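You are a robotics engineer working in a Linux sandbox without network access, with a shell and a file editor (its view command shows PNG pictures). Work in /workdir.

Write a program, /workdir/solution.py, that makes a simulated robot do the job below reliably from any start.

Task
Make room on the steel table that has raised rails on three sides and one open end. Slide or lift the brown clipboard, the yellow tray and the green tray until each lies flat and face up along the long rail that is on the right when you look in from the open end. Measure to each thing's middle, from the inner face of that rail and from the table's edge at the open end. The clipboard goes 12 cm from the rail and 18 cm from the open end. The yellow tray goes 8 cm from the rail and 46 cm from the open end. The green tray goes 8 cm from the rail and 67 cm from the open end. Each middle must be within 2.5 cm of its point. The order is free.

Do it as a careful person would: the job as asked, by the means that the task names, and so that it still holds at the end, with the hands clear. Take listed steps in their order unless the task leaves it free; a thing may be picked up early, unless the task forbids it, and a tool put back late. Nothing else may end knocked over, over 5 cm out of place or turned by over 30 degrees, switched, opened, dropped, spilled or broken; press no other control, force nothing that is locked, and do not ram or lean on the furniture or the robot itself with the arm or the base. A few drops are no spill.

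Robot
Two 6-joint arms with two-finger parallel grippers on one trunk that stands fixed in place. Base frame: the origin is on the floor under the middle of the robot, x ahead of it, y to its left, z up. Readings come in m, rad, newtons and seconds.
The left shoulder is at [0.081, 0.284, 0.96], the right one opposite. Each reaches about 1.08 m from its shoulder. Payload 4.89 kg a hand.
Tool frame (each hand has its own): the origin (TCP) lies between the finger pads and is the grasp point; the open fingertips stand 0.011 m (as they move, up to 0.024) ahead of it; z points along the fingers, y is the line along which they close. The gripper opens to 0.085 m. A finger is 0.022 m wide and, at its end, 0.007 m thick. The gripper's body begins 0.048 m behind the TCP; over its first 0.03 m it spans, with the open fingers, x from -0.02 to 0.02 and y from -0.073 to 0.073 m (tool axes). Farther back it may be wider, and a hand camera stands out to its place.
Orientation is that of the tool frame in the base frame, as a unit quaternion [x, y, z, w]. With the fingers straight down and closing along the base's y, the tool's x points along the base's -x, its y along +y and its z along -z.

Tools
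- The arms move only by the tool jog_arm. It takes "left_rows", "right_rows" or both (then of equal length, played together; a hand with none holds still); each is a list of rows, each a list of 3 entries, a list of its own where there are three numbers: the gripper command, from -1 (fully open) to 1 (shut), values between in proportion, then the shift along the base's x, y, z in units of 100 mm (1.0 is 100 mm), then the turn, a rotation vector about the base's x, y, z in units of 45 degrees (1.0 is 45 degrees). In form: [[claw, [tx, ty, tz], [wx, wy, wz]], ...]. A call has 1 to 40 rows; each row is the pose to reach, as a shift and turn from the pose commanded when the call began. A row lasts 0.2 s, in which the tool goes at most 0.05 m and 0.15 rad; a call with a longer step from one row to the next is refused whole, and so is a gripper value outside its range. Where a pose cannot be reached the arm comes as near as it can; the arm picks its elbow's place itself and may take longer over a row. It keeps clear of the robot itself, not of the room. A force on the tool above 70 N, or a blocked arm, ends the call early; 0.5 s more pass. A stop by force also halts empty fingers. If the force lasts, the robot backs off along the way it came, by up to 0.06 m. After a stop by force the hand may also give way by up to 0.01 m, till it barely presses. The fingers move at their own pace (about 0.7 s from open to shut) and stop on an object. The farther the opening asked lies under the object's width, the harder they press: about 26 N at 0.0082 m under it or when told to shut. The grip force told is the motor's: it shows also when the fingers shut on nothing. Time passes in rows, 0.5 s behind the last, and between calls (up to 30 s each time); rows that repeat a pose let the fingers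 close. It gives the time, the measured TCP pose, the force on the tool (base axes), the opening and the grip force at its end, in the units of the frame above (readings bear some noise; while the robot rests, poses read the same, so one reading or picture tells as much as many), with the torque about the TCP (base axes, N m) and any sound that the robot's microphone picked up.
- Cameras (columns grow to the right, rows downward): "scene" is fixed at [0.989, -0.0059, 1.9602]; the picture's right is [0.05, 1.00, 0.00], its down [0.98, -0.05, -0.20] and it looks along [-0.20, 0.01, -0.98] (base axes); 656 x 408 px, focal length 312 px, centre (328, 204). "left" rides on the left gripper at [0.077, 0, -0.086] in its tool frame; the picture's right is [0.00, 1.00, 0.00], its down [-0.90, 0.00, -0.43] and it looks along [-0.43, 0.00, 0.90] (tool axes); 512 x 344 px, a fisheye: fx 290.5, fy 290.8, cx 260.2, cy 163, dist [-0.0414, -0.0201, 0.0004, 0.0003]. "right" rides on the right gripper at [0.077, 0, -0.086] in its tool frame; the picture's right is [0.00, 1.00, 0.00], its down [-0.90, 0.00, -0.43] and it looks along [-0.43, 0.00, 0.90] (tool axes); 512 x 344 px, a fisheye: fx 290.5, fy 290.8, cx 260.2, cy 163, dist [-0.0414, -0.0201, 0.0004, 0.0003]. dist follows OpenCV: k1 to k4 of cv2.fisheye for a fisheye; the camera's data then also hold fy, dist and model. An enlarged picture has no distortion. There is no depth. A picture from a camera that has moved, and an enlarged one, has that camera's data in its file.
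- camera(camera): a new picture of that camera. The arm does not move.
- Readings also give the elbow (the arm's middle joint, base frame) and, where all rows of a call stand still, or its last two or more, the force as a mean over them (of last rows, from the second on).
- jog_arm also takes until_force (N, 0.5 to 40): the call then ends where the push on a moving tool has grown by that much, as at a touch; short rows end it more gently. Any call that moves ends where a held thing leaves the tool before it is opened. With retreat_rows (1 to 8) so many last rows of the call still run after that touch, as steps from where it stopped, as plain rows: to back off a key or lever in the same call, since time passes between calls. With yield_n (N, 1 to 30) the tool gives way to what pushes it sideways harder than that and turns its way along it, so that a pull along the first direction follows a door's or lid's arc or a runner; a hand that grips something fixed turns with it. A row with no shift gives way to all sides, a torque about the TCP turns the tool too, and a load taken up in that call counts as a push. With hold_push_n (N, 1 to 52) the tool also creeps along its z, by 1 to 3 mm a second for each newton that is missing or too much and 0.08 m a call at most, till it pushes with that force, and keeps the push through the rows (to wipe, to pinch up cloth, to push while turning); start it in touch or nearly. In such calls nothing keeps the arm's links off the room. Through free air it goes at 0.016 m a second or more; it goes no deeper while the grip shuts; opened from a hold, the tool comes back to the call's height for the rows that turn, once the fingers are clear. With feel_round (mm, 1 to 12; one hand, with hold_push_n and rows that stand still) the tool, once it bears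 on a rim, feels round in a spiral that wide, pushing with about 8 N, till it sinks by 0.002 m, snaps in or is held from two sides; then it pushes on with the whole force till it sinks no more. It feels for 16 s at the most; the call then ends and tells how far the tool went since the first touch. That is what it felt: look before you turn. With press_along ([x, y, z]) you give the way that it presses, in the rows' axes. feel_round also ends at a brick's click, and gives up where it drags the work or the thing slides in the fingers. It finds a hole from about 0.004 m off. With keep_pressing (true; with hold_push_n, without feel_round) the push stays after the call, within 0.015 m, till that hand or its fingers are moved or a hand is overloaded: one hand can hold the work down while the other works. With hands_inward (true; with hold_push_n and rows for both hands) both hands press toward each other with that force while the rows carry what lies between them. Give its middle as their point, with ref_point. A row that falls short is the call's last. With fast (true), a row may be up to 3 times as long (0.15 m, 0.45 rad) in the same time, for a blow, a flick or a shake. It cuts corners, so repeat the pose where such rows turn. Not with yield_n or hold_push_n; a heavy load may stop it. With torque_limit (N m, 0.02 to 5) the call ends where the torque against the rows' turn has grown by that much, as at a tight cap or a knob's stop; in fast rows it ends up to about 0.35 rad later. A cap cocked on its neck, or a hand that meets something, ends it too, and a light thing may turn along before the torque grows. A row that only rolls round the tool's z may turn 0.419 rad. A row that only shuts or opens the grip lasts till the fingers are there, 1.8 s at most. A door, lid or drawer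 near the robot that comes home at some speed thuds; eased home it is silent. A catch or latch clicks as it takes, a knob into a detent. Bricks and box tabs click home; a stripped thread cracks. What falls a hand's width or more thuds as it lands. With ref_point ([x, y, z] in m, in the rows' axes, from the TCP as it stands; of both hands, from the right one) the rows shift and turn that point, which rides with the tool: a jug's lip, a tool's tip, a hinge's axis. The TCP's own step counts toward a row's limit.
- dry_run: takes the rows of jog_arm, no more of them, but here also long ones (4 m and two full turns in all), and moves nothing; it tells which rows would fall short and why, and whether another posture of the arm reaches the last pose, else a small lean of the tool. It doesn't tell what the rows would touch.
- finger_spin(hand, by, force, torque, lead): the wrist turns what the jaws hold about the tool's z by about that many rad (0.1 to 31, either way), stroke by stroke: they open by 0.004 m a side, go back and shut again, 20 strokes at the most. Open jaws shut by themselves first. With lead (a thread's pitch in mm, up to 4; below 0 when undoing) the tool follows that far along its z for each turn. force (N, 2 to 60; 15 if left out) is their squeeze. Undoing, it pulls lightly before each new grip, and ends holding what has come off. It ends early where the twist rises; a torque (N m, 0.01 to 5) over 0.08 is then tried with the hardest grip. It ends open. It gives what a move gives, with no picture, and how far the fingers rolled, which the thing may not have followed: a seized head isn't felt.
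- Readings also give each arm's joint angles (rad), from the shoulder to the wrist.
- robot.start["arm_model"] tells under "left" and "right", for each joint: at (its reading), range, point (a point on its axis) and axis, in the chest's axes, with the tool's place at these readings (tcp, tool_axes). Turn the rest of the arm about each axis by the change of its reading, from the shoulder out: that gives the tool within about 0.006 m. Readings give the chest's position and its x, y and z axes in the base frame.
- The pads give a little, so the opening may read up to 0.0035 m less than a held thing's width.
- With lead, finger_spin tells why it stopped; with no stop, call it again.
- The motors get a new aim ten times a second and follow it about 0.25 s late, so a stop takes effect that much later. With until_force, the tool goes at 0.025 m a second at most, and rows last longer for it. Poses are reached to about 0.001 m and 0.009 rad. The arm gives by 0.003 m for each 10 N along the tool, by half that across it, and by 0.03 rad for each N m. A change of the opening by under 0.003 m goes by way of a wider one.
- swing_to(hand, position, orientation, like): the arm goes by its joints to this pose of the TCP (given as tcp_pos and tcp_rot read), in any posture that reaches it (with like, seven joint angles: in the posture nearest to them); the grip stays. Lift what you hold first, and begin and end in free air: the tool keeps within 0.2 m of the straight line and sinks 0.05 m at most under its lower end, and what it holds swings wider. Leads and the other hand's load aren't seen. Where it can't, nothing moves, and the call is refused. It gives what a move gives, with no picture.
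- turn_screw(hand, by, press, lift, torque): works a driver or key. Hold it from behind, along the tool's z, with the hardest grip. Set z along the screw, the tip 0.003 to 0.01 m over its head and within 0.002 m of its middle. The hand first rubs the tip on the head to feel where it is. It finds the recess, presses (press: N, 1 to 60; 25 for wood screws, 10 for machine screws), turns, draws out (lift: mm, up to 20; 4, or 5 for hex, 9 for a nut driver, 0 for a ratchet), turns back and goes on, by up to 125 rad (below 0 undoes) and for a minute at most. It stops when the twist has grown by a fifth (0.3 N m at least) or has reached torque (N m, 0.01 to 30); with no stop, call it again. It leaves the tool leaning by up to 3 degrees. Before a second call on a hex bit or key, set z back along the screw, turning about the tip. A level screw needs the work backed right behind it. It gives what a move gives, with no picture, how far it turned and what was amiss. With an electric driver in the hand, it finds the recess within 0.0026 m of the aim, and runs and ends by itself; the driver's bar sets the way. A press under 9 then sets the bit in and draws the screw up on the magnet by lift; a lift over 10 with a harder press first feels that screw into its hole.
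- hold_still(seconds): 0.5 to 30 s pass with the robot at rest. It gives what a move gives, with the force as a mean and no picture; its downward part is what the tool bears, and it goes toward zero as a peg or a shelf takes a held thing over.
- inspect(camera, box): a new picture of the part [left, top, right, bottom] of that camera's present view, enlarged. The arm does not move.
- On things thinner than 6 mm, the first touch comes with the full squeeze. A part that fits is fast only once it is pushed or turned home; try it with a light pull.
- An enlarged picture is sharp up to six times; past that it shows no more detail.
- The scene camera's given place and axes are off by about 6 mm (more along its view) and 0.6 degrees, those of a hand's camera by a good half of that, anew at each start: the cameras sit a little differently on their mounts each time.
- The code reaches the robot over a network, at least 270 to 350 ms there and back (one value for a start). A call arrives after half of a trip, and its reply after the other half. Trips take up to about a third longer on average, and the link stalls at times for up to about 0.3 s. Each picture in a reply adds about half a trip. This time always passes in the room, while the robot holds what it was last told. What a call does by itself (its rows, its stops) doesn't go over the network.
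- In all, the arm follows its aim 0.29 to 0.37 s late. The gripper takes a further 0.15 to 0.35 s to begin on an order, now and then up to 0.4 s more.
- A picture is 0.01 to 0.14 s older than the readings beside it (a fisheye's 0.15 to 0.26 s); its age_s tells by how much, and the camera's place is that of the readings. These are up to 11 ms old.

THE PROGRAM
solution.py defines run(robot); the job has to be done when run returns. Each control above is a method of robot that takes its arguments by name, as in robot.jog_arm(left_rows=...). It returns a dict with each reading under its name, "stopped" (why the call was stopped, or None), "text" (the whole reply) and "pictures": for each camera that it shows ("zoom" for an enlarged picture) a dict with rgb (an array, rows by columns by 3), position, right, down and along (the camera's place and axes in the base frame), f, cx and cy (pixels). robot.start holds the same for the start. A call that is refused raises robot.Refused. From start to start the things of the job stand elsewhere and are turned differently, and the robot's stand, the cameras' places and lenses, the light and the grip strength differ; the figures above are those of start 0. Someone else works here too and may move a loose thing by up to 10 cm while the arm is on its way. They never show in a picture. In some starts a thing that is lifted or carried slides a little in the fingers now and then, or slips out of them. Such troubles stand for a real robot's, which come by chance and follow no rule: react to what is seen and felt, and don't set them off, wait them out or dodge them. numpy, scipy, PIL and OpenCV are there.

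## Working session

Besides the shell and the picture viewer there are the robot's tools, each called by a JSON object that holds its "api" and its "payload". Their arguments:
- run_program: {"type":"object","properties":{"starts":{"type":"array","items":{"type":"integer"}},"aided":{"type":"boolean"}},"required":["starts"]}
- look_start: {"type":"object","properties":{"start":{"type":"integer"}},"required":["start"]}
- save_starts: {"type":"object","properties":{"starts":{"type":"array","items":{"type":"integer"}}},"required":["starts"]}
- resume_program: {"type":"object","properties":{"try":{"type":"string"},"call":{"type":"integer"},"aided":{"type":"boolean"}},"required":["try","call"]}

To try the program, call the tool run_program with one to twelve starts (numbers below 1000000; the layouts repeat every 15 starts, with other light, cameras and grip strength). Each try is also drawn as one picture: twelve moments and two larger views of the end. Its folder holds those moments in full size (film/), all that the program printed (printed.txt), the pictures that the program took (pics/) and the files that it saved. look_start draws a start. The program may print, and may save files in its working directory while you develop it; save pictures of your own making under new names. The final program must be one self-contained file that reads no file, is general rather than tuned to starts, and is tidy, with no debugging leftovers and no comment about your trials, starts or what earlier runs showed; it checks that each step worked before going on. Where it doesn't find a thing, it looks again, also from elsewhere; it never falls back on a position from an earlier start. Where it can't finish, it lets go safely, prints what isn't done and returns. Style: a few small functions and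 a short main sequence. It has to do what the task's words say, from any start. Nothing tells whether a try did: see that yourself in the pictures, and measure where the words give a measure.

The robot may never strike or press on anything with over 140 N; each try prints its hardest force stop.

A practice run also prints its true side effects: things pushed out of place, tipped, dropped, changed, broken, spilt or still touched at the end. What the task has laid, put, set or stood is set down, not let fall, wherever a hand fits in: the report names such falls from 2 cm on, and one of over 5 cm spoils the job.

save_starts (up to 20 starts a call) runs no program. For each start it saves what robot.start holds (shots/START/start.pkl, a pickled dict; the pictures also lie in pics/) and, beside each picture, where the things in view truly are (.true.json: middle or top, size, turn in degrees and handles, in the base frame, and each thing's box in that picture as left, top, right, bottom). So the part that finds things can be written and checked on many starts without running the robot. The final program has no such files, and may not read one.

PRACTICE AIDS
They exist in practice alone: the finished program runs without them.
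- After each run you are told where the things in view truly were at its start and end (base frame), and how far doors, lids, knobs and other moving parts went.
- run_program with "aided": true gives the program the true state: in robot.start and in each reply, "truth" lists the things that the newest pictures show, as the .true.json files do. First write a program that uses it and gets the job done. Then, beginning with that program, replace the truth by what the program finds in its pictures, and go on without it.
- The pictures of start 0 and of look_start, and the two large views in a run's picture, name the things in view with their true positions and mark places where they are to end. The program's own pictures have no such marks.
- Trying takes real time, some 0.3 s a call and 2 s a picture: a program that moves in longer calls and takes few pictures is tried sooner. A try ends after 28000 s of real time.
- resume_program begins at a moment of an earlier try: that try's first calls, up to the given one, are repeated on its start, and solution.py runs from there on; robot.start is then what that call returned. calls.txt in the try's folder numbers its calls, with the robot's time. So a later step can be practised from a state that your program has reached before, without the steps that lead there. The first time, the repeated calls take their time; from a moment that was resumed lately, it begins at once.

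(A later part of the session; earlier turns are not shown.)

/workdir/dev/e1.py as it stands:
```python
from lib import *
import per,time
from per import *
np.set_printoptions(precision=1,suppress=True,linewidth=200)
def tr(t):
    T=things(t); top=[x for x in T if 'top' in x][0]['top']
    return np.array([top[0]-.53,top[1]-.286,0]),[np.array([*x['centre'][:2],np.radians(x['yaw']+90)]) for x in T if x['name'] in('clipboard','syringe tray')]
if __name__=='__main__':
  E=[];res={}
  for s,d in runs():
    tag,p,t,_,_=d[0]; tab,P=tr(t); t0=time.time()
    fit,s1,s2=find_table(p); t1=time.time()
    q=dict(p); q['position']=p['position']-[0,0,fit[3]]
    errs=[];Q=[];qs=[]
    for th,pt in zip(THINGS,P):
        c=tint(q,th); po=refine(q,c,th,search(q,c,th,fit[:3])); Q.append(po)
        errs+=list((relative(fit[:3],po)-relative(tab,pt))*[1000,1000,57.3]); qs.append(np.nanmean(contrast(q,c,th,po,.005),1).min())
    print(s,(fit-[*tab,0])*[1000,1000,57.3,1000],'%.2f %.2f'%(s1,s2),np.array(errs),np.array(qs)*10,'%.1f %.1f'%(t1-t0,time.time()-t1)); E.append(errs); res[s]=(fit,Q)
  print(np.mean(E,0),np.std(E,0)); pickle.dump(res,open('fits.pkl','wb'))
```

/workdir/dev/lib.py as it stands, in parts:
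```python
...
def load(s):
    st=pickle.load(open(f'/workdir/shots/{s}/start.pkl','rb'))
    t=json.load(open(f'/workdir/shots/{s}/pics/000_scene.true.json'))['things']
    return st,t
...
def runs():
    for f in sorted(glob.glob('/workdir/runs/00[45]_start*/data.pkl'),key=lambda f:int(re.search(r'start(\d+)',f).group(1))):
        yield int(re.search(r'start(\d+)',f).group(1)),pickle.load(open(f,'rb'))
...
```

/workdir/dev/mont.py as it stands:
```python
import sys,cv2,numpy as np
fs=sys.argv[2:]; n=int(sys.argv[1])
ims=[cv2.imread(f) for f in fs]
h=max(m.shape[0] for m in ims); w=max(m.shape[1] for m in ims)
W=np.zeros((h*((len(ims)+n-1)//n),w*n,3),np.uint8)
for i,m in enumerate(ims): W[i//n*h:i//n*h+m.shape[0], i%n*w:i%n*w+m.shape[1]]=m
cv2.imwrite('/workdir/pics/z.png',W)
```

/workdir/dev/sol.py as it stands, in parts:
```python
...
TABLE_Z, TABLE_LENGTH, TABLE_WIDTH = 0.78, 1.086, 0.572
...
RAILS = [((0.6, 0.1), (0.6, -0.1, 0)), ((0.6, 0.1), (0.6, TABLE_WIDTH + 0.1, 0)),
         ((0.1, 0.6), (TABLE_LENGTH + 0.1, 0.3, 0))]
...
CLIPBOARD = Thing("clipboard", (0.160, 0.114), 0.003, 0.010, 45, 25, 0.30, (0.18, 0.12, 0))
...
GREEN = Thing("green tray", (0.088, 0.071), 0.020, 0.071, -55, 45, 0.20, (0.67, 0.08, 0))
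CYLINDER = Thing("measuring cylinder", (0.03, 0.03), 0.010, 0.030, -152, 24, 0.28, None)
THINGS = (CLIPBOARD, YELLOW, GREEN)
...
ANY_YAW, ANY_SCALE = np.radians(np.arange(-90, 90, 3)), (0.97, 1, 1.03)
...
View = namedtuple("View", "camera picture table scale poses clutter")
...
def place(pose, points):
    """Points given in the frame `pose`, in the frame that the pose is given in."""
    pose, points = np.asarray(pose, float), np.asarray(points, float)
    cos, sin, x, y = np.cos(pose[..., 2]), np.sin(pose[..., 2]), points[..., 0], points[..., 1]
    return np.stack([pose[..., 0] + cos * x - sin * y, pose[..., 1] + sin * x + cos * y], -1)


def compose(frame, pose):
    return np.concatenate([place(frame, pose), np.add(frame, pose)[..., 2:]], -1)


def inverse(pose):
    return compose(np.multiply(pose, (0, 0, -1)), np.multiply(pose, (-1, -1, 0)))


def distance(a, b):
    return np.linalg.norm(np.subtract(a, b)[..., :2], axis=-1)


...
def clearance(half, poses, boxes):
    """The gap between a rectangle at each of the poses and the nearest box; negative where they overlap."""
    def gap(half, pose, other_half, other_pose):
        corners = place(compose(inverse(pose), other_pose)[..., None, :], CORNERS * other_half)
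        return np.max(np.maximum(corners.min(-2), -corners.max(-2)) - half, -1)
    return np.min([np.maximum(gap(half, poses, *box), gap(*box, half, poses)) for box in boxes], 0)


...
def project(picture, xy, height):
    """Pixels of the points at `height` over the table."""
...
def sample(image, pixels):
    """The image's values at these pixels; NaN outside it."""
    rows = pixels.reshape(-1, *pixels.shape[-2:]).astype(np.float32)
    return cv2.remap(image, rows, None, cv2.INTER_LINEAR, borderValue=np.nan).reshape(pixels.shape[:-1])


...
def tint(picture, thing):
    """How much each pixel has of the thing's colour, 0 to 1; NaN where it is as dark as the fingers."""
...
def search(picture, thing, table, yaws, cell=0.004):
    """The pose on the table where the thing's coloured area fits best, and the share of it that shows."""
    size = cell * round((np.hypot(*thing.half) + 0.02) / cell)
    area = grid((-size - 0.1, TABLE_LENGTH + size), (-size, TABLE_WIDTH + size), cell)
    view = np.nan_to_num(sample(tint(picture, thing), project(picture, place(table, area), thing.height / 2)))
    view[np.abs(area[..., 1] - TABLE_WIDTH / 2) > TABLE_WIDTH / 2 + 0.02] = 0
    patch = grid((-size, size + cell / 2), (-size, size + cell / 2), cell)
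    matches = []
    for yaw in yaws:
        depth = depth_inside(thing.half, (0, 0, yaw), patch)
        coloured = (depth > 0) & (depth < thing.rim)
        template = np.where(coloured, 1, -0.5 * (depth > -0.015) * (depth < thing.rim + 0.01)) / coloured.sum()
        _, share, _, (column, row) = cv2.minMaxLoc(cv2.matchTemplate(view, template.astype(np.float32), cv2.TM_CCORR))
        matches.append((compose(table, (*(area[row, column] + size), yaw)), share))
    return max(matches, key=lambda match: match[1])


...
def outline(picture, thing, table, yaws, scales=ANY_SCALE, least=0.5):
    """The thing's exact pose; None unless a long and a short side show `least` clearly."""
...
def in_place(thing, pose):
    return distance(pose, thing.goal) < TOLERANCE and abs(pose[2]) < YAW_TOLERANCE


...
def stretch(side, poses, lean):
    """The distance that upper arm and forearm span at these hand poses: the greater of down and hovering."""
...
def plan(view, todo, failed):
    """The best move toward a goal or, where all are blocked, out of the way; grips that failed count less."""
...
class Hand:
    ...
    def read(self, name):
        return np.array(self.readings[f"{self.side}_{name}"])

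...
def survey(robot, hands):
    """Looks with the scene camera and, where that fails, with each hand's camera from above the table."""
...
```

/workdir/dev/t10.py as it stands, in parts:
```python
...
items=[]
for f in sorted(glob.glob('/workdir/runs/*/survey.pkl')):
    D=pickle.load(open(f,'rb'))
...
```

```bash
cd /workdir; f(){ sed 's/  */ /g; s/stopped in row/STOP/; s/the commanded pose.*//; s/np.float64//g' | cut -c1-190; }; grep -A12 '^move' runs/014_start3/log.txt | f; ls runs/014_start3/pics/*.png | tr '\n' ' '; python3 dev/mont.py 2 $(ls runs/014_start3/pics/*left.png | tail -1) $(ls runs/014_start3/pics/*zoom.png | tail -5 | head -1)
```

```text
move green tray left ((-0.06), (0.06899999999999999), (0.0)) 0.6981317007977318 38 [0.8764 0.3048 0.0071] [0.78 0.2 0. ] [0.67 0.083 0. ]
jog left 175.6 [0.9419 0.1368 0.9302] [ 0.2 -0.7 -0.9] 0.0295 0.1 None
outline green tray fisheye [1.1257 0.0737 0.0026 0.9899] [0.3851 0.7537 0.8956 0.8281]
jog left 178.1 [0.9634 0.1424 0.93 ] [-0.4 0.1 1.2] 0.0295 0.1 None
jog left 186.2 [1.0665 0.1411 0.8089] [ 1.5 -0.5 1.7] 0.0295 0.5 STOP 21 (left hand): the force on the tool changed by as much as was asked; 
jog left 187.7 [1.0633 0.1422 0.8089] [ 0.4 -0.1 1. ] 0.0301 0.4 None
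jog left 190.2 [1.0633 0.1422 0.8094] [-0.2 0.1 2.2] 0.003 28.6 None
outline green tray None [ 1.1045 0.0629 -0.0025 0.9936] [0.9701 0.2541 0.5745 0.8743]
drift [-0.0007 -0.004 0.0016]
jog left 204.8 [ 0.8581 -0.0739 0.8097] [-0.9 0.4 0.2] 0.003 28.5 None
jog left 207.1 [ 0.8581 -0.0739 0.8097] [-0.6 -0.6 -0.4] 0.03 0.0 None
jog left 212.6 [ 0.7558 -0.0732 0.9319] [-0.5 -0.5 0.6] 0.03 0.1 None
jog left 219.5 [0.5003 0.6398 1.1195] [ 0. -0.1 1.4] 0.0852 0.1 None
runs/014_start3/pics/071_scene.png runs/014_start3/pics/072_zoom.png runs/014_start3/pics/073_zoom.png runs/014_start3/pics/074_zoom.png runs/014_start3/pics/075_zoom.png runs/014_start3/pics/078_left.png runs/014_start3/pics/085_zoom.png runs/014_start3/pics/093_scene.png runs/014_start3/pics/094_zoom.png runs/014_start3/pics/095_zoom.png runs/014_start3/pics/096_zoom.png runs/014_start3/pics/097_zoom.png 
```

View /workdir/pics/z.png

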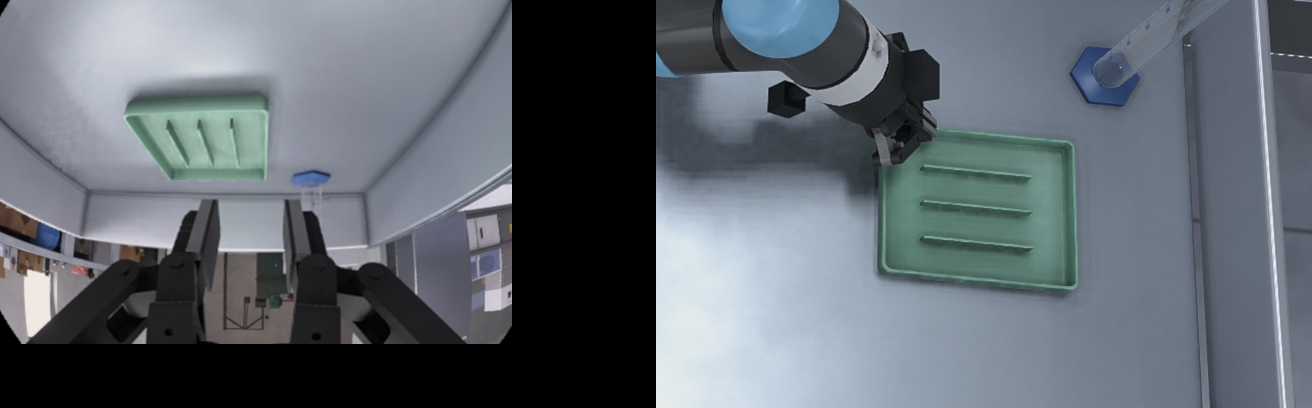

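```bash
cd /workdir/dev; cp sol.py sol_old.py; python3 - <<'E'
s=open('sol.py').read()
s=s.replace('''    view = np.nan_to_num(sample(tint(picture, thing), project(picture, place(table, area), thing.height / 2)))
    view[np.abs(area[..., 1] - TABLE_WIDTH / 2) > TABLE_WIDTH / 2 + 0.02] = 0
''','''    view = sample(tint(picture, thing), project(picture, place(table, area), thing.height / 2))
    view[np.abs(area[..., 1] - TABLE_WIDTH / 2) > TABLE_WIDTH / 2 + 0.02] = 0
    view = np.nan_to_num(view - 0.15)
''')
open('sol.py','w').write(s)
E
cat > t12.py <<'E'
import sol,sol_old,numpy as np,glob,pickle,re
from sol import *
from e1 import tr
from lib import runs
sol.log=sol_old.log=lambda *a:None
np.set_printoptions(precision=1,suppress=True,linewidth=220)
res={}
for f in sorted(glob.glob('/workdir/runs/*/survey.pkl'))[:8]:
    D=pickle.load(open(f,'rb')); tab,P=tr(D['truth']); p=D['scene']['green tray']; ref=outline(p,GREEN,tab,ANY_YAW)
    for keep in (0.06,0.11,0.15):
        q=dict(p,rgb=p['rgb'].copy()); poly=project(p,place(ref,[(keep-.088,-.5),(keep-.088,.5),(.5,.5),(.5,-.5)]),0.01)
        cv2.fillPoly(q['rgb'],[poly.astype(np.int32)],(0,0,0))
        for M in (sol_old,sol):
            r=M.outline(q,M.GREEN,tab,ANY_YAW); res.setdefault((keep,M.__name__),[]).append('none' if r is None else int(distance(r,ref)*1000))
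for k,v in res.items(): print(k,v)
sh=[]
for s,d in runs():
    tab,P=tr(d[0][2]); foot,share=search(d[0][1],CYLINDER,tab,[0]); sh.append((s,round(share,2),round(foot[0]-tab[0],2)))
print(str(sh).replace('np.float64',''))
E
python3 t12.py
cat > t13.py <<'E'
"""Kinematic Monte Carlo of the planner."""
import sol,sys,numpy as np
from sol import *
from lib import load
from e1 import tr
from multiprocessing import Pool
sol.log=lambda *a:None
np.set_printoptions(precision=3,suppress=True,linewidth=200)
L=[tr(load(s)[1]) for s in range(15)]
CYL={0:(.985,.39),1:(1.0,.44),2:(.968,.476),3:(.992,.44),4:(1.0,.44),5:(.985,.436),6:(.98,.484),7:(.995,.428),8:(.996,.52),9:(1.0,.44),10:(.996,.46),11:(1.008,.44),12:(.984,.396),13:(1.052,.476),14:(1.02,.476)}
def free(th,p,poses,cyl,tab):
    return clearance(th.half,p,RAILS+[(o.half,q) for o,q in poses.items() if o is not th]+[((.035,.035),(*cyl,0))])>0.001 and p[0]>0.06 and p[0]+tab[0]-th.half[0]>0.16
def one(seed):
    g=np.random.default_rng(seed); s=seed%15; tab,P=L[s]; cyl=CYL[s]
    poses={th:compose(inverse(tab),p) for th,p in zip(THINGS,P)}; victim=THINGS[g.choice([0,1,2,2])]
    if sys.argv[1]=='wild':
        poses={}; victim=None
        for th in THINGS:
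            while True:
                p=np.array([g.uniform(.12,.8 if th is not CLIPBOARD else .6),g.uniform(0,.57),g.uniform(-1.57,1.57)])
                if free(th,p,poses,cyl,tab): break
            poses[th]=p
    seen=tab+np.append(g.normal(0,.012,2),0); first=dict(poses); hist=[]; worst=0
    for i in range(12):
        todo=[th for th in THINGS if not in_place(th,poses[th])]
        if not todo: return seed,True,len(hist),worst,hist
        v=View('scene',None,seen,1,{t:p+g.normal(0,.001,3) for t,p in poses.items()},[((.05,.05),(*cyl,0))])
        try: m=plan(v,todo,[])
        except Trouble as e: return seed,False,len(hist),worst,hist,list(poses.values())
        if m.thing is victim:
            victim=None
            for _ in range(100):
                a=g.uniform(0,6.283); r=g.uniform(.06,.1); p=poses[m.thing]+(r*np.cos(a),r*np.sin(a),g.normal(0,.02))
                if free(m.thing,p,poses,cyl,tab): poses[m.thing]=p; break
            continue
        worst=max(worst,stretch(m.side,compose(tab,compose(m.route,m.grip)),m.lean).max())
        hist.append((m.thing.name[0],m.side[0],round(np.degrees(m.lean)),len(m.route))); poses[m.thing]=m.route[-1]
    return seed,False,12,worst,hist,list(poses.values())
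with Pool(2) as p: R=p.map(one,range(int(sys.argv[2])))
print('ok',sum(r[1] for r in R),'of',len(R),'moves',np.bincount([r[2] for r in R]),'lean',np.unique([h[2] for r in R for h in r[4]],return_counts=True),'right',sum(h[1]=='r' for r in R for h in r[4]))
for r in R:
    if not r[1] or r[3]>0.805: print(*r)
E
time python3 t13.py near 120
```

```text
(0.06, 'sol_old') ['none', 'none', 'none', 'none', 'none', 'none', 'none', 'none']
(0.06, 'sol') ['none', 'none', 'none', 'none', 'none', 'none', 'none', 'none']
(0.11, 'sol_old') ['none', 'none', 23, 'none', 22, 23, 'none', 23]
(0.11, 'sol') [24, 1, 0, 23, 23, 0, 24, 1]
(0.15, 'sol_old') [0, 0, 0, 23, 1, 0, 0, 1]
(0.15, 'sol') [0, 0, 0, 24, 1, 0, 0, 1]
[(1, 0.05, (-0.03)), (2, 0.32, (0.96)), (3, 0.56, (0.98)), (4, 0.44, (0.99)), (5, 0.45, (0.99)), (6, 0.41, (0.98)), (7, 0.18, (1.0)), (8, 0.59, (1.0)), (9, 0.61, (0.99)), (10, 0.61, (1.0)), (11, 0.4, (1.01)), (12, 0.52, (0.99)), (13, 0.36, (1.05)), (14, 0.4, (1.03)), (15, 0.57, (0.99)), (17, 0.21, (0.97)), (19, 0.62, (1.01)), (20, 0.58, (0.98)), (21, 0.46, (0.97)), (24, 0.38, (1.02)), (25, 0.35, (1.0)), (27, 0.53, (0.99)), (28, 0.05, (0.44)), (29, 0.45, (1.05))]
ok 120 of 120 moves [ 0  0  0 96 24] lean (array([ 0, 15, 30, 40]), array([238, 104,  33,   9])) right 3
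33 True 3 0.8105277962251376 [('c', 'l', 0, 38), ('y', 'l', 0, 38), ('g', 'l', 40, 38)]
78 True 3 0.8170596591330301 [('c', 'l', 0, 38), ('y', 'l', 0, 38), ('g', 'l', 40, 38)]
real	7m20.552s
user	12m14.926s
sys	0m55.380s
```

```bash
cd /workdir/dev; cat sol.py
```

```text
"""Slides the clipboard and the two trays to their places along the table's right rail.

A pose is (x, y, yaw). The table's frame has its origin where the right rail's inner face meets the
open end, and its x along that rail. A box is the half sizes and the pose of a rectangle.
"""
from collections import namedtuple
from functools import partial
from itertools import product

import cv2
import numpy as np
from scipy.optimize import minimize
from scipy.signal import find_peaks
from scipy.spatial.transform import Rotation

TABLE_Z, TABLE_LENGTH, TABLE_WIDTH = 0.78, 1.086, 0.572
RAIL_HEIGHT, RAIL_THICKNESS = 0.10, 0.014
RAILS = [((0.6, 0.1), (0.6, -0.1, 0)), ((0.6, 0.1), (0.6, TABLE_WIDTH + 0.1, 0)),
         ((0.1, 0.6), (TABLE_LENGTH + 0.1, 0.3, 0))]

Thing = namedtuple("Thing", "name half height rim hue hue_span chroma goal")
CLIPBOARD = Thing("clipboard", (0.160, 0.114), 0.003, 0.010, 45, 25, 0.30, (0.18, 0.12, 0))
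YELLOW = Thing("yellow tray", (0.088, 0.071), 0.020, 0.071, 12, 22, 0.55, (0.46, 0.08, 0))
GREEN = Thing("green tray", (0.088, 0.071), 0.020, 0.071, -55, 45, 0.20, (0.67, 0.08, 0))
CYLINDER = Thing("measuring cylinder", (0.03, 0.03), 0.010, 0.030, -152, 24, 0.28, None)
THINGS = (CLIPBOARD, YELLOW, GREEN)
TOLERANCE, YAW_TOLERANCE, OFF_RAIL = 0.012, np.radians(6), (0, 0.003, 0)

SHOULDERS = {"left": (0.06, 0.42, 0.96), "right": (0.06, -0.42, 0.96)}
PARKING = {"left": (0.5, 0.64, 1.12), "right": (0.5, -0.52, 1.12)}
LOOKOUTS = {"left": (0.32, 0.12, 1.3), "right": (0.32, -0.02, 1.3)}
HAND_HALF, FINGERS_HALF = (0.135, 0.085), (0.018, 0.024)
FULL_OPENING, PRESS_OPENING, PINCH_OPENING = 0.085, 0.07, 0.03
GRIP_Z, CLEAR_Z, HOVER = TABLE_Z + 0.028, TABLE_Z + 0.15, 0.16
DOWN, LEANS = Rotation.from_quat([0, 1, 0, 0]), np.radians([0, 15, 30, 40])
ANY_YAW, ANY_SCALE = np.radians(np.arange(-90, 90, 3)), (0.97, 1, 1.03)
CORNERS = np.array([(1, 1), (1, -1), (-1, -1), (-1, 1)])
FAST, SLOW = 0.045, 0.012
MAX_MOVES = 12

View = namedtuple("View", "camera picture table scale poses clutter")
Move = namedtuple("Move", "thing side grip lean route")


class Trouble(Exception):
    """A step did not work out."""


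def require(condition, complaint):
    if not condition:
        raise Trouble(complaint)


# ---------------------------------------------------------------- geometry

def place(pose, points):
    """Points given in the frame `pose`, in the frame that the pose is given in."""
    pose, points = np.asarray(pose, float), np.asarray(points, float)
    cos, sin, x, y = np.cos(pose[..., 2]), np.sin(pose[..., 2]), points[..., 0], points[..., 1]
    return np.stack([pose[..., 0] + cos * x - sin * y, pose[..., 1] + sin * x + cos * y], -1)


def compose(frame, pose):
    return np.concatenate([place(frame, pose), np.add(frame, pose)[..., 2:]], -1)


def inverse(pose):
    return compose(np.multiply(pose, (0, 0, -1)), np.multiply(pose, (-1, -1, 0)))


def distance(a, b):
    return np.linalg.norm(np.subtract(a, b)[..., :2], axis=-1)


def grid(x_range, y_range, cell):
    return np.stack(np.meshgrid(np.arange(*x_range, cell), np.arange(*y_range, cell), indexing="ij"), -1)


def depth_inside(half, pose, points):
    """How far the points lie inside the box; negative outside."""
    return np.min(half - np.abs(place(inverse(pose), points)), -1)


def clearance(half, poses, boxes):
    """The gap between a rectangle at each of the poses and the nearest box; negative where they overlap."""
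    def gap(half, pose, other_half, other_pose):
        corners = place(compose(inverse(pose), other_pose)[..., None, :], CORNERS * other_half)
        return np.max(np.maximum(corners.min(-2), -corners.max(-2)) - half, -1)
    return np.min([np.maximum(gap(half, poses, *box), gap(*box, half, poses)) for box in boxes], 0)


def climb(score, start, steps):
    """The nearest maximum of `score`."""
    simplex = np.vstack([np.zeros(len(steps)), np.eye(len(steps))])
    best = minimize(lambda d: -score([start + d * steps])[0], simplex[0], method="Nelder-Mead",
                    options=dict(initial_simplex=simplex, xatol=0.02, fatol=1))
    return start + best.x * steps


# ---------------------------------------------------------------- pictures

def project(picture, xy, height):
    """Pixels of the points at `height` over the table."""
    z = np.broadcast_to(TABLE_Z + height, xy.shape[:-1])
    rays = np.concatenate([xy, z[..., None]], -1) - picture["position"]
    x, y, depth = (rays @ picture[axis] for axis in ("right", "down", "along"))
    if picture.get("model") == "fisheye":
        radius = np.hypot(x, y) + 1e-9
        angle = np.minimum(np.arctan2(radius, depth), 1.4)
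        scale = angle * np.polyval([*picture["dist"][::-1], 1], angle ** 2) / radius
    else:
        scale = 1 / np.maximum(depth, 1e-3)
    return np.stack([picture["cx"] + picture["f"] * scale * x,
                     picture["cy"] + picture.get("fy", picture["f"]) * scale * y], -1)


def sample(image, pixels):
    """The image's values at these pixels; NaN outside it."""
    rows = pixels.reshape(-1, *pixels.shape[-2:]).astype(np.float32)
    return cv2.remap(image, rows, None, cv2.INTER_LINEAR, borderValue=np.nan).reshape(pixels.shape[:-1])


def shoot(robot, camera):
    return robot.camera(camera=camera)["pictures"][camera]


def enlarge(robot, camera, whole, half, pose):
    """A close picture of a box on the table; `whole` is a picture of the camera's present view."""
    pixels = np.clip(project(whole, place(pose, CORNERS * half), 0.03), 0, whole["rgb"].shape[1::-1])
    return robot.inspect(camera=camera, box=[int(v) for v in (*pixels.min(0), *pixels.max(0))])["pictures"]["zoom"]


def brightness(picture, blur):
    return cv2.GaussianBlur(np.log(picture["rgb"].mean(-1, dtype=np.float32) + 8), (0, 0), blur)


def tint(picture, thing):
    """How much each pixel has of the thing's colour, 0 to 1; NaN where it is as dark as the fingers."""
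    rgb = cv2.GaussianBlur(picture["rgb"].astype(np.float32), (0, 0), 0.7)
    log = np.log(rgb + 8)
    colour = log[..., :2] - log[..., 1:]
    lit = rgb.max(-1) > 0.4 * np.median(rgb)
    colour -= np.median(colour[lit & (np.abs(colour + 0.06).max(-1) < 0.16)], axis=0)
    off_hue = np.abs(np.degrees(np.arctan2(colour[..., 0], colour[..., 1])) - thing.hue)
    strength = np.clip(np.linalg.norm(colour, axis=-1) / thing.chroma * 1.3 - 0.3, 0, 1)
    strength[rgb.min(-1) > 225] = 0
    return np.where(lit, strength * np.clip(3 - 3 * off_hue / thing.hue_span, 0, 1), np.nan).astype(np.float32)


# ---------------------------------------------------------------- finding the things

def search(picture, thing, table, yaws, cell=0.004):
    """The pose on the table where the thing's coloured area fits best, and the share of it that shows."""
    size = cell * round((np.hypot(*thing.half) + 0.02) / cell)
    area = grid((-size - 0.1, TABLE_LENGTH + size), (-size, TABLE_WIDTH + size), cell)
    view = sample(tint(picture, thing), project(picture, place(table, area), thing.height / 2))
    view[np.abs(area[..., 1] - TABLE_WIDTH / 2) > TABLE_WIDTH / 2 + 0.02] = 0
    view = np.nan_to_num(view - 0.15)
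    patch = grid((-size, size + cell / 2), (-size, size + cell / 2), cell)
    matches = []
    for yaw in yaws:
        depth = depth_inside(thing.half, (0, 0, yaw), patch)
        coloured = (depth > 0) & (depth < thing.rim)
        template = np.where(coloured, 1, -0.5 * (depth > -0.015) * (depth < thing.rim + 0.01)) / coloured.sum()
        _, share, _, (column, row) = cv2.minMaxLoc(cv2.matchTemplate(view, template.astype(np.float32), cv2.TM_CCORR))
        matches.append((compose(table, (*(area[row, column] + size), yaw)), share))
    return max(matches, key=lambda match: match[1])


def contrast(picture, colour, thing, fits):
    """How much the colour drops across each of the thing's sides, for nearby fits (x, y, yaw, scale)."""
    normals = np.array([(1, 0), (-1, 0), (0, 1), (0, -1)])[:, None]
    points = (normals + np.linspace(-0.85, 0.85, 30)[:, None] * normals[..., ::-1]) * thing.half
    eye = place(inverse(fits[0][:3]), picture["position"])
    height = thing.height * (((eye - points) * normals).sum(-1) < 0)
    fits = np.array(fits)[:, None, None]
    inner, near, far, outer = (
        sample(colour, project(picture, place(fits, points * fits[..., 3:] + step * normals), height))
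        for step in (-0.004, -0.0015, 0.0015, 0.004))
    return np.nan_to_num(inner + near - far - outer).mean(-1) / 2


def outline(picture, thing, table, yaws, scales=ANY_SCALE, least=0.5):
    """The thing's exact pose; None unless a long and a short side show `least` clearly."""
    sides = partial(contrast, picture, tint(picture, thing), thing)

    def score(fits):
        return sides(fits).sum(1) - 40 * (np.array(fits)[:, 3] - 1) ** 2
    shifts, rough = np.arange(-0.021, 0.022, 0.003), search(picture, thing, table, yaws)[0]
    trials = np.append(rough, 0) + list(product(shifts, shifts, np.radians([-2, 0, 2]), scales))
    fit = climb(score, trials[np.argmax(score(trials))], (0.002, 0.002, 0.01, np.ptp(scales) / 6))
    log("outline", thing.name, picture.get("model"), fit, sides([fit])[0])  # DEBUG
    return fit[:3] if sides([fit]).reshape(2, 2).max(1).min() > least else None


def close_up(robot, camera, whole, thing, pose):
    return enlarge(robot, camera, whole, np.hypot(*thing.half) + 0.06, pose * (1, 1, 0))


# ---------------------------------------------------------------- finding the table

def rail_score(picture, fits):
    """How well the long rails' edges show in the picture for each fit (x, y, yaw, scale), 0 to 1."""
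    edges = np.array([(x, y, z) for out, z in ((0, 0), (0, RAIL_HEIGHT), (RAIL_THICKNESS, RAIL_HEIGHT))
                      for y in (-out, TABLE_WIDTH + out) for x in np.linspace(0.1, TABLE_LENGTH - 0.1, 30)])
    fits, slopes = fits[:, None], np.gradient(brightness(picture, 0.5))
    a, b = (project(picture, place(fits, points), points[..., 2])
            for points in (edges * fits[..., 3:], edges * fits[..., 3:] + (0.002, 0, 0)))
    way = (b - a) / (np.linalg.norm(b - a, axis=-1, keepdims=True) + 1e-9)
    across = np.abs(sample(slopes[1], a) * way[..., 1] - sample(slopes[0], a) * way[..., 0])
    return np.nan_to_num(across / (across + 0.02), nan=0.45).mean(-1)


def find_rails(picture):
    """The table's pose, except for its place lengthwise, and its apparent scale."""
    fit = (0.28, -0.25, 0, 1)
    for spans, steps, softness in (((0.35, 0.16, 0.03), (0.004, 0.008, 0.015), 1e-6),
                                   ((0.03, 0.024, 0.036), (0.002, 0.004, 0.006), 0.01)):
        offsets = list(product([0], *(np.arange(-a, a + b / 2, b) for a, b in zip(spans, steps))))
        trials = np.add((*fit[:3], 1), offsets)
        scores = np.concatenate([rail_score(picture, part) for part in np.array_split(trials, 10)])
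        fit = np.average(trials, 0, np.exp((scores - scores.max()) / softness))
    log("rails", fit, scores.max())  # DEBUG
    require(scores.max() > 0.55, "the rails do not show")
    return fit[:3], fit[3]


def open_edge(picture, table, poses, cell=0.001):
    """How far along `table` the last clear crosswise edge before the bare steel lies."""
    area = grid((-0.18, 0.22), (0.015, TABLE_WIDTH - 0.015), cell)
    points = place(table, area)
    view = sample(brightness(picture, 0.8), project(picture, points, 0))
    slope = np.abs(cv2.blur(np.gradient(view, axis=0), (21, 3)))
    bare = np.isfinite(slope)
    for thing, pose in poses.items():
        bare &= depth_inside(thing.half, pose, points) < -0.018
    profile = np.where(bare, slope / (slope + 0.004), 0).sum(1) / (bare.sum(1) + 30)
    peaks, _ = find_peaks(profile, height=0.5, prominence=0.08)
    log("edge", area[peaks, 0, 0], profile[peaks])  # DEBUG
    require(len(peaks), "the table's open end does not show")
    last = peaks[peaks > peaks[-1] - 0.012 / cell]
    return area[last[np.argmax(profile[last])], 0, 0] - 0.002


def look(robot, camera):
    """The table as this camera sees it, and what lies on it, in the table's frame."""
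    whole = shoot(robot, camera)
    table, scale = find_rails(whole)
    poses = {}
    for thing in THINGS:
        close = close_up(robot, camera, whole, thing, search(whole, thing, table, ANY_YAW)[0])
        poses[thing] = outline(close, thing, table, ANY_YAW)
        require(poses[thing] is not None, f"the {thing.name} does not show")
    end = enlarge(robot, camera, whole, (0.2, 0.33), compose(table, (0.02, TABLE_WIDTH / 2, 0)))
    table = compose(table, (open_edge(end, table, poses), 0, 0))
    poses = {thing: compose(inverse(table), pose) / (scale, scale, 1) for thing, pose in poses.items()}
    foot, share = search(whole, CYLINDER, table, [0])
    clutter = [((0.05, 0.05), compose(inverse(table), foot))] if share > 0.1 else []
    log("view", camera, table, scale, *poses.values(), compose(inverse(table), foot), share)  # DEBUG
    return View(camera, whole, table, scale, poses, clutter)


def as_seen(view, pose):
    """A pose on the table in the base frame, as the view's camera has it."""
    return compose(view.table, pose * (view.scale, view.scale, 1))


# ---------------------------------------------------------------- planning

def in_place(thing, pose):
    return distance(pose, thing.goal) < TOLERANCE and abs(pose[2]) < YAW_TOLERANCE


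def neighbours(view, thing):
    return [(other.half, pose) for other, pose in view.poses.items() if other is not thing]


def plan_route(view, thing, aside):
    """Poses along a free way with one bend to the thing's goal, or aside from all goals; None if there is none."""
    start, goal = view.poses[thing], np.add(thing.goal, OFF_RAIL)
    spots = [(start + goal)[:2] / 2, *grid((0.18, 0.9), (0.1, TABLE_WIDTH - 0.08), 0.025).reshape(-1, 2)]
    bends = np.array([(*spot, yaw) for spot in spots for yaw in (goal[2], start[2])])
    if aside:
        goal = bends = bends[clearance(thing.half, bends, [(other.half, other.goal) for other in THINGS]) > 0.03]
    routes = np.concatenate([np.linspace(start, bends, 19, axis=1), np.linspace(bends, goal, 19, axis=1)], 1)
    room = clearance(thing.half, routes, RAILS + view.clutter + neighbours(view, thing))
    cost = distance(start, bends) + distance(bends, goal) + 20 * np.maximum(0.025 - room, 0).mean(1)
    cost[room.min(1) < min(room[0, 0], 0.002) - 0.002] = np.inf
    return routes[np.argmin(cost)] if np.isfinite(cost.min()) else None


def grips(thing):
    """Hand poses in the thing's frame: on the clipboard's middle, or astride a tray's wall near a corner."""
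    for quarter, wall in product((0, 1, -1, 2), (1, -1)):
        x, y = thing.half[::-1] if quarter % 2 else thing.half
        spot = (0, 0) if thing is CLIPBOARD else (0.028 - x, wall * (y - 0.002))
        yield tuple(compose((0, 0, quarter * np.pi / 2), (*spot, 0)))


def tool_pose(pose, lean, back):
    """The TCP's position and rotation at a hand pose, leaning and drawn back along the fingers."""
    rotation = Rotation.from_rotvec(pose * (0, 0, 1)) * Rotation.from_rotvec((0, -lean, 0)) * DOWN
    return pose * (1, 1, 0) + (0, 0, GRIP_Z) - rotation.apply((0, 0, back)), rotation


def stretch(side, poses, lean):
    """The distance that upper arm and forearm span at these hand poses: the greater of down and hovering."""
    spans = []
    for back in (0, HOVER):
        positions, rotations = tool_pose(poses, lean, back)
        fingers = rotations.apply((0, 0, 1))
        x, y, z = (positions - 0.242 * fingers - SHOULDERS[side]).T
        tilt = np.arctan2((fingers[:, 0] * x + fingers[:, 1] * y) / np.hypot(x, y), -fingers[:, 2])
        out = np.sqrt(np.maximum(x ** 2 + y ** 2 - 0.134 ** 2, 0))
        spans.append(np.hypot(out - 0.1 * np.cos(tilt), z - 0.1 * np.sin(tilt)))
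    return np.max(spans, 0)


def moves_along(view, thing, route):
    """Each way to hold the thing, with as much of the route as the hand can follow and a merit."""
    for grip, lean, side in product(grips(thing), LEANS, SHOULDERS):
        hand = compose(route, grip)
        body = compose(hand, (-0.13 * np.sin(lean), 0, 0))
        spans = stretch(side, compose(view.table, hand), lean)
        count = np.cumprod((clearance(HAND_HALF, body, RAILS + view.clutter) > 0)
                           & (clearance(FINGERS_HALF, hand, neighbours(view, thing)) > 0)
                           & (spans > 0.3) & (spans < 0.84) & (np.abs(hand[:, 2]) < 1.8)).sum()
        if count and np.abs(route[count - 1] - route[0]).max() > 0.008:
            merit = count - 10 * lean ** 2 - 200 * max(spans[:count].max() - 0.77, 0)
            yield Move(thing, side, grip, lean, route[:count]), merit


def plan(view, todo, failed):
    """The best move toward a goal or, where all are blocked, out of the way; grips that failed count less."""
    for aside in (False, True):
        routes = {thing: plan_route(view, thing, aside) for thing in todo}
        moves = [(move, merit - 4 * failed.count(move[:4])) for thing, route in routes.items() if route is not None
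                 for move, merit in moves_along(view, thing, route)]
        if moves:
            return max(moves, key=lambda pair: pair[1])[0]
    raise Trouble("no thing has a free way within reach")


# ---------------------------------------------------------------- moving

class Hand:
    """One arm with its newest readings."""

    def __init__(self, robot, side):
        self.robot, self.side, self.readings, self.opening = robot, side, robot.start, FULL_OPENING

    def read(self, name):
        return np.array(self.readings[f"{self.side}_{name}"])

    def jog(self, shifts, turns, **options):
        """Plays these shifts and turns, lets the arm settle, and tells why it was stopped, if it was."""
        claw = 1 - 2 * self.opening / FULL_OPENING
        rows = [[claw, list(shift / 0.1), list(turn / (np.pi / 4))] for shift, turn in zip(shifts, turns)]
        self.readings = self.robot.jog_arm(**{f"{self.side}_rows": rows + 2 * rows[-1:]}, **options)
        log("jog", self.side, self.readings["time_s"], self.read("tcp_pos"), self.read("ft_force"), self.read("gripper_width"), self.read("finger_force"), self.readings["stopped"])  # DEBUG
        return self.readings["stopped"]

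    def grip(self, opening):
        self.opening = opening
        self.jog(np.zeros((3, 3)), np.zeros((3, 3)))

    def move(self, position, rotation, pace, **options):
        """Goes straight toward this TCP pose, easing in and out, by at most `pace` a row."""
        shift = position - self.read("tcp_pos")
        turn = (rotation * Rotation.from_quat(self.read("tcp_rot")).inv()).as_rotvec()
        count = int(np.pi / 2 * max(np.linalg.norm(shift) / pace, np.linalg.norm(turn) / 0.14)) + 1
        shares = (1 - np.cos(np.linspace(0, np.pi, count + 1)[1:, None])) / 2
        return self.jog(shares * shift, shares * turn, **options)

    def travel(self, position, rotation, opening):
        """Goes to this TCP pose through free air."""
        self.opening = opening
        self.move(position, rotation, FAST)
        require(np.linalg.norm(position - self.read("tcp_pos")) < 0.01, f"the {self.side} hand did not get through")

    def draw_back(self, length):
        rotation = Rotation.from_quat(self.read("tcp_rot"))
        self.move(self.read("tcp_pos") - rotation.apply((0, 0, length)), rotation, SLOW)

    def park(self):
        """Lets go, rises above the rails and leaves the scene camera's view of the table."""
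        if self.opening < PINCH_OPENING:
            self.grip(PINCH_OPENING)
        for _ in range(4):
            if self.read("tcp_pos")[2] < CLEAR_Z:
                self.draw_back(GRIP_Z + HOVER - self.read("tcp_pos")[2])
        require(self.read("tcp_pos")[2] >= CLEAR_Z, f"the {self.side} hand does not come free")
        self.travel(PARKING[self.side], DOWN, FULL_OPENING)


def survey(robot, hands):
    """Looks with the scene camera and, where that fails, with each hand's camera from above the table."""
    for camera in ("scene", "scene", "left", "right", None):
        for hand in hands.values():
            hand.park()
        require(camera, "no camera shows the table with all three things")
        try:
            if camera in hands:
                hands[camera].travel(LOOKOUTS[camera], DOWN, FULL_OPENING)
            return look(robot, camera)
        except (Trouble, robot.Refused) as trouble:
            print(f"Looking with the {camera} camera: {trouble}.")


def approach(robot, hand, view, move):
    """Brings the hand over its grip; gives the thing's pose as the hand's camera sees it."""
    thing, expected = move.thing, as_seen(view, move.route[0])
    opening = PRESS_OPENING if thing is CLIPBOARD else PINCH_OPENING
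    hand.travel(*tool_pose(compose(expected, move.grip), move.lean, HOVER), opening)
    pose = outline(shoot(robot, hand.side), thing, view.table, [move.route[0, 2]], least=0.15)
    require(pose is not None and distance(pose, expected) < 0.05, f"the {thing.name} is not where it was")
    hand.travel(*tool_pose(compose(pose, move.grip), move.lean, HOVER), opening)
    return pose


def take_hold(hand, move, pose):
    """Sets the fingertips down on the thing and, if it is a tray, pinches its wall."""
    touched = hand.move(*tool_pose(compose(pose, move.grip), move.lean, -0.025), SLOW, until_force=4)
    require(touched and hand.read("tcp_pos")[2] < GRIP_Z + 0.005, f"the fingers missed the {move.thing.name}")
    if move.thing is not CLIPBOARD:
        hand.draw_back(0.0025)
        hand.grip(0)
        require(0.001 < hand.read("gripper_width") < 0.006, f"the {move.thing.name}'s wall is not in the fingers")


def drift(robot, view, move):
    """How the thing has shifted since the survey, as far as the scene camera can tell past the arm."""
    before, now = as_seen(view, move.route[0]), None
    if view.camera == "scene":
        close = close_up(robot, "scene", view.picture, move.thing, before)
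        now = outline(close, move.thing, view.table, [move.route[0, 2]], scales=[view.scale])
    log("drift", None if now is None else now - before)  # DEBUG
    return np.zeros(3) if now is None else compose(inverse(before), now)


def slide(robot, hand, view, move):
    """Slides the thing along its route: the clipboard under the fingertips, a tray by its wall."""
    log("move", move.thing.name, move.side, move.grip, move.lean, len(move.route), move.route[0], move.route[min(18, len(move.route) - 1)], move.route[-1])  # DEBUG
    pose = approach(robot, hand, view, move)
    take_hold(hand, move, pose)
    held = compose(pose, drift(robot, view, move))
    require(distance(held, pose) < 0.02, f"the {move.thing.name} has been moved")
    table, tcp = compose(pose, inverse(move.route[0])), hand.read("tcp_pos") * (1, 1, 0)
    steps = compose(compose(table, move.route), compose(inverse(held), tcp)) - tcp
    options = dict(hold_push_n=8, press_along=[0, 0, -1]) if move.thing is CLIPBOARD else dict(until_force=10)
    stopped = hand.jog(steps * (1, 1, 0), steps * (0, 0, 1), **options)
    require(not stopped, f"the {move.thing.name}'s slide ended early")


def run(robot):
    hands = {side: Hand(robot, side) for side in SHOULDERS}
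    todo, failed = THINGS, []
    for moves_left in range(MAX_MOVES, -1, -1):
        try:
            view = survey(robot, hands)
            todo = [thing for thing in THINGS if not in_place(thing, view.poses[thing])]
            if not todo or not moves_left:
                break
            move = plan(view, todo, failed)
            failed.append(move[:4])
            slide(robot, hands[move.side], view, move)
            failed.pop()
        except (Trouble, robot.Refused) as trouble:
            print(f"Looking again: {trouble}.")
    print("Not in place: " + ", ".join(thing.name for thing in todo) + "." if todo else "All three lie in place.")
```

```bash
cd /workdir/dev; ls; cat mk.py; echo ----; cat t10.py; echo ----; cat t12.py; echo; ls /workdir /workdir/runs
```

```text
c1.py
cal.pkl
chk.py
e1.py
e2.py
e3.py
e4.py
e5.py
e6.py
fits.pkl
lib.py
m1.py
mk.py
mont.py
mot.py
per.py
pre.pkl
pre.py
rails.pkl
sol.py
sol_old.py
t1.py
t10.py
t11.py
t12.py
t13.py
t2.py
t3.py
t4.py
t5.py
t6.py
t7.py
t8.py
t9.py
v1.py
v2.py
v3.py
v4.py
x_collect.py
import sys,re
src=open('/workdir/dev/sol.py').read()
if len(sys.argv)>1 and sys.argv[1]=='clean':
    src=''.join(l for l in src.splitlines(True) if '# DEBUG' not in l)
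else:
    src+='''

def log(*a):
    with open('log.txt','a') as f, np.printoptions(precision=4,suppress=True,linewidth=250): print(*a,file=f)
'''
    for extra in sys.argv[1:]: src+=open(extra).read()
open('/workdir/solution.py','w').write(src)
----
"""Replay look() on stored pictures."""
import sol,numpy as np,glob,pickle,re,sys,os,json
from sol import *
from e1 import tr
from lib import zooms,loadpic,load
from multiprocessing import Pool
LOG=[]; sol.log=lambda *a:LOG.append(a)
np.set_printoptions(precision=1,suppress=True,linewidth=220)
class Fake:
    def __init__(s,pics): s.pics=list(pics)
    def camera(s,camera): return {'pictures':{camera:s.pics.pop(0)}}
    def inspect(s,camera,box): return {'pictures':{'zoom':s.pics.pop(0)}}
items=[]
for f in sorted(glob.glob('/workdir/runs/*/survey.pkl')):
    D=pickle.load(open(f,'rb'))
    for cam in ('scene','left'): d=D[cam]; items.append((cam+re.search(r'start(\d+)',f).group(1),[d['whole'],*[d[t.name] for t in THINGS],d['end']],D['truth']))
for s,d in zooms(): items.append((f'z{s}',[d['whole'],d['clip'],d['whole'],d['whole'],d['end']],d['truth']))
for d in sorted(glob.glob('/workdir/runs/01[01]_*')):
    s=int(re.search(r'start(\d+)',d).group(1)); f=[x for x in sorted(glob.glob(d+'/pics/*.png')) if '/000_' not in x][:5]
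    items.append((f'r{s}',[loadpic(x) for x in f],load(s)[1]))
def one(it):
    name,pics,t=it; tab,P=tr(t); LOG.clear()
    try: v=look(Fake(pics),'scene')
    except Trouble as e: return name,str(e)
    E=np.array([(v.poses[th]-compose(inverse(tab),p))*(1000,1000,57.3) for th,p in zip(THINGS,P)])
    e=[l for l in LOG if l[0]=='edge'][0]
    return name,E.T.ravel(),np.round([l for l in LOG if l[0]=='rails'][0][2],2),((e[1]-e[1][-1])*1000)[-3:],(e[2]*10)[-3:]
with Pool(2) as p: R=p.map(one,items)
for r in sorted(R,key=lambda r:r[0][0]):
    if isinstance(r[1],str) or np.abs(r[1][:6]).max()>5: print(*r)
for k in 'l','srz':
    E=np.array([r[1] for r in R if r[0][0] in k and not isinstance(r[1],str)]); print(k,len(E),E.mean(0),E.std(0),'min score',min(r[2] for r in R if r[0][0] in k and len(r)>2))
----
import sol,sol_old,numpy as np,glob,pickle,re
from sol import *
from e1 import tr
from lib import runs
sol.log=sol_old.log=lambda *a:None
np.set_printoptions(precision=1,suppress=True,linewidth=220)
res={}
for f in sorted(glob.glob('/workdir/runs/*/survey.pkl'))[:8]:
    D=pickle.load(open(f,'rb')); tab,P=tr(D['truth']); p=D['scene']['green tray']; ref=outline(p,GREEN,tab,ANY_YAW)
    for keep in (0.06,0.11,0.15):
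        q=dict(p,rgb=p['rgb'].copy()); poly=project(p,place(ref,[(keep-.088,-.5),(keep-.088,.5),(.5,.5),(.5,-.5)]),0.01)
        cv2.fillPoly(q['rgb'],[poly.astype(np.int32)],(0,0,0))
        for M in (sol_old,sol):
            r=M.outline(q,M.GREEN,tab,ANY_YAW); res.setdefault((keep,M.__name__),[]).append('none' if r is None else int(distance(r,ref)*1000))
for k,v in res.items(): print(k,v)
sh=[]
for s,d in runs():
    tab,P=tr(d[0][2]); foot,share=search(d[0][1],CYLINDER,tab,[0]); sh.append((s,round(share,2),round(foot[0]-tab[0],2)))
print(str(sh).replace('np.float64',''))

/workdir:
dev
pics
runs
shots
show.py
solution.py
start0

/workdir/runs:
002_start0
003_start0
004_start1
004_start10
004_start11
004_start12
004_start2
004_start3
004_start4
004_start5
004_start6
004_start7
004_start8
004_start9
005_start13
005_start14
005_start15
005_start17
005_start19
005_start20
005_start21
005_start24
005_start25
005_start27
005_start28
005_start29
009_start104
009_start11
009_start117
009_start124
009_start144
009_start147
009_start158
009_start159
009_start28
009_start4
009_start6
009_start8
010_start0
010_start2
011_start1
011_start10
011_start11
011_start12
011_start13
011_start3
011_start4
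011_start5
011_start6
011_start7
011_start8
011_start9
012_start104
012_start30
012_start31
012_start32
012_start33
012_start34
012_start35
012_start36
012_start37
012_start38
012_start39
012_start7
013_start3
014_start3
```

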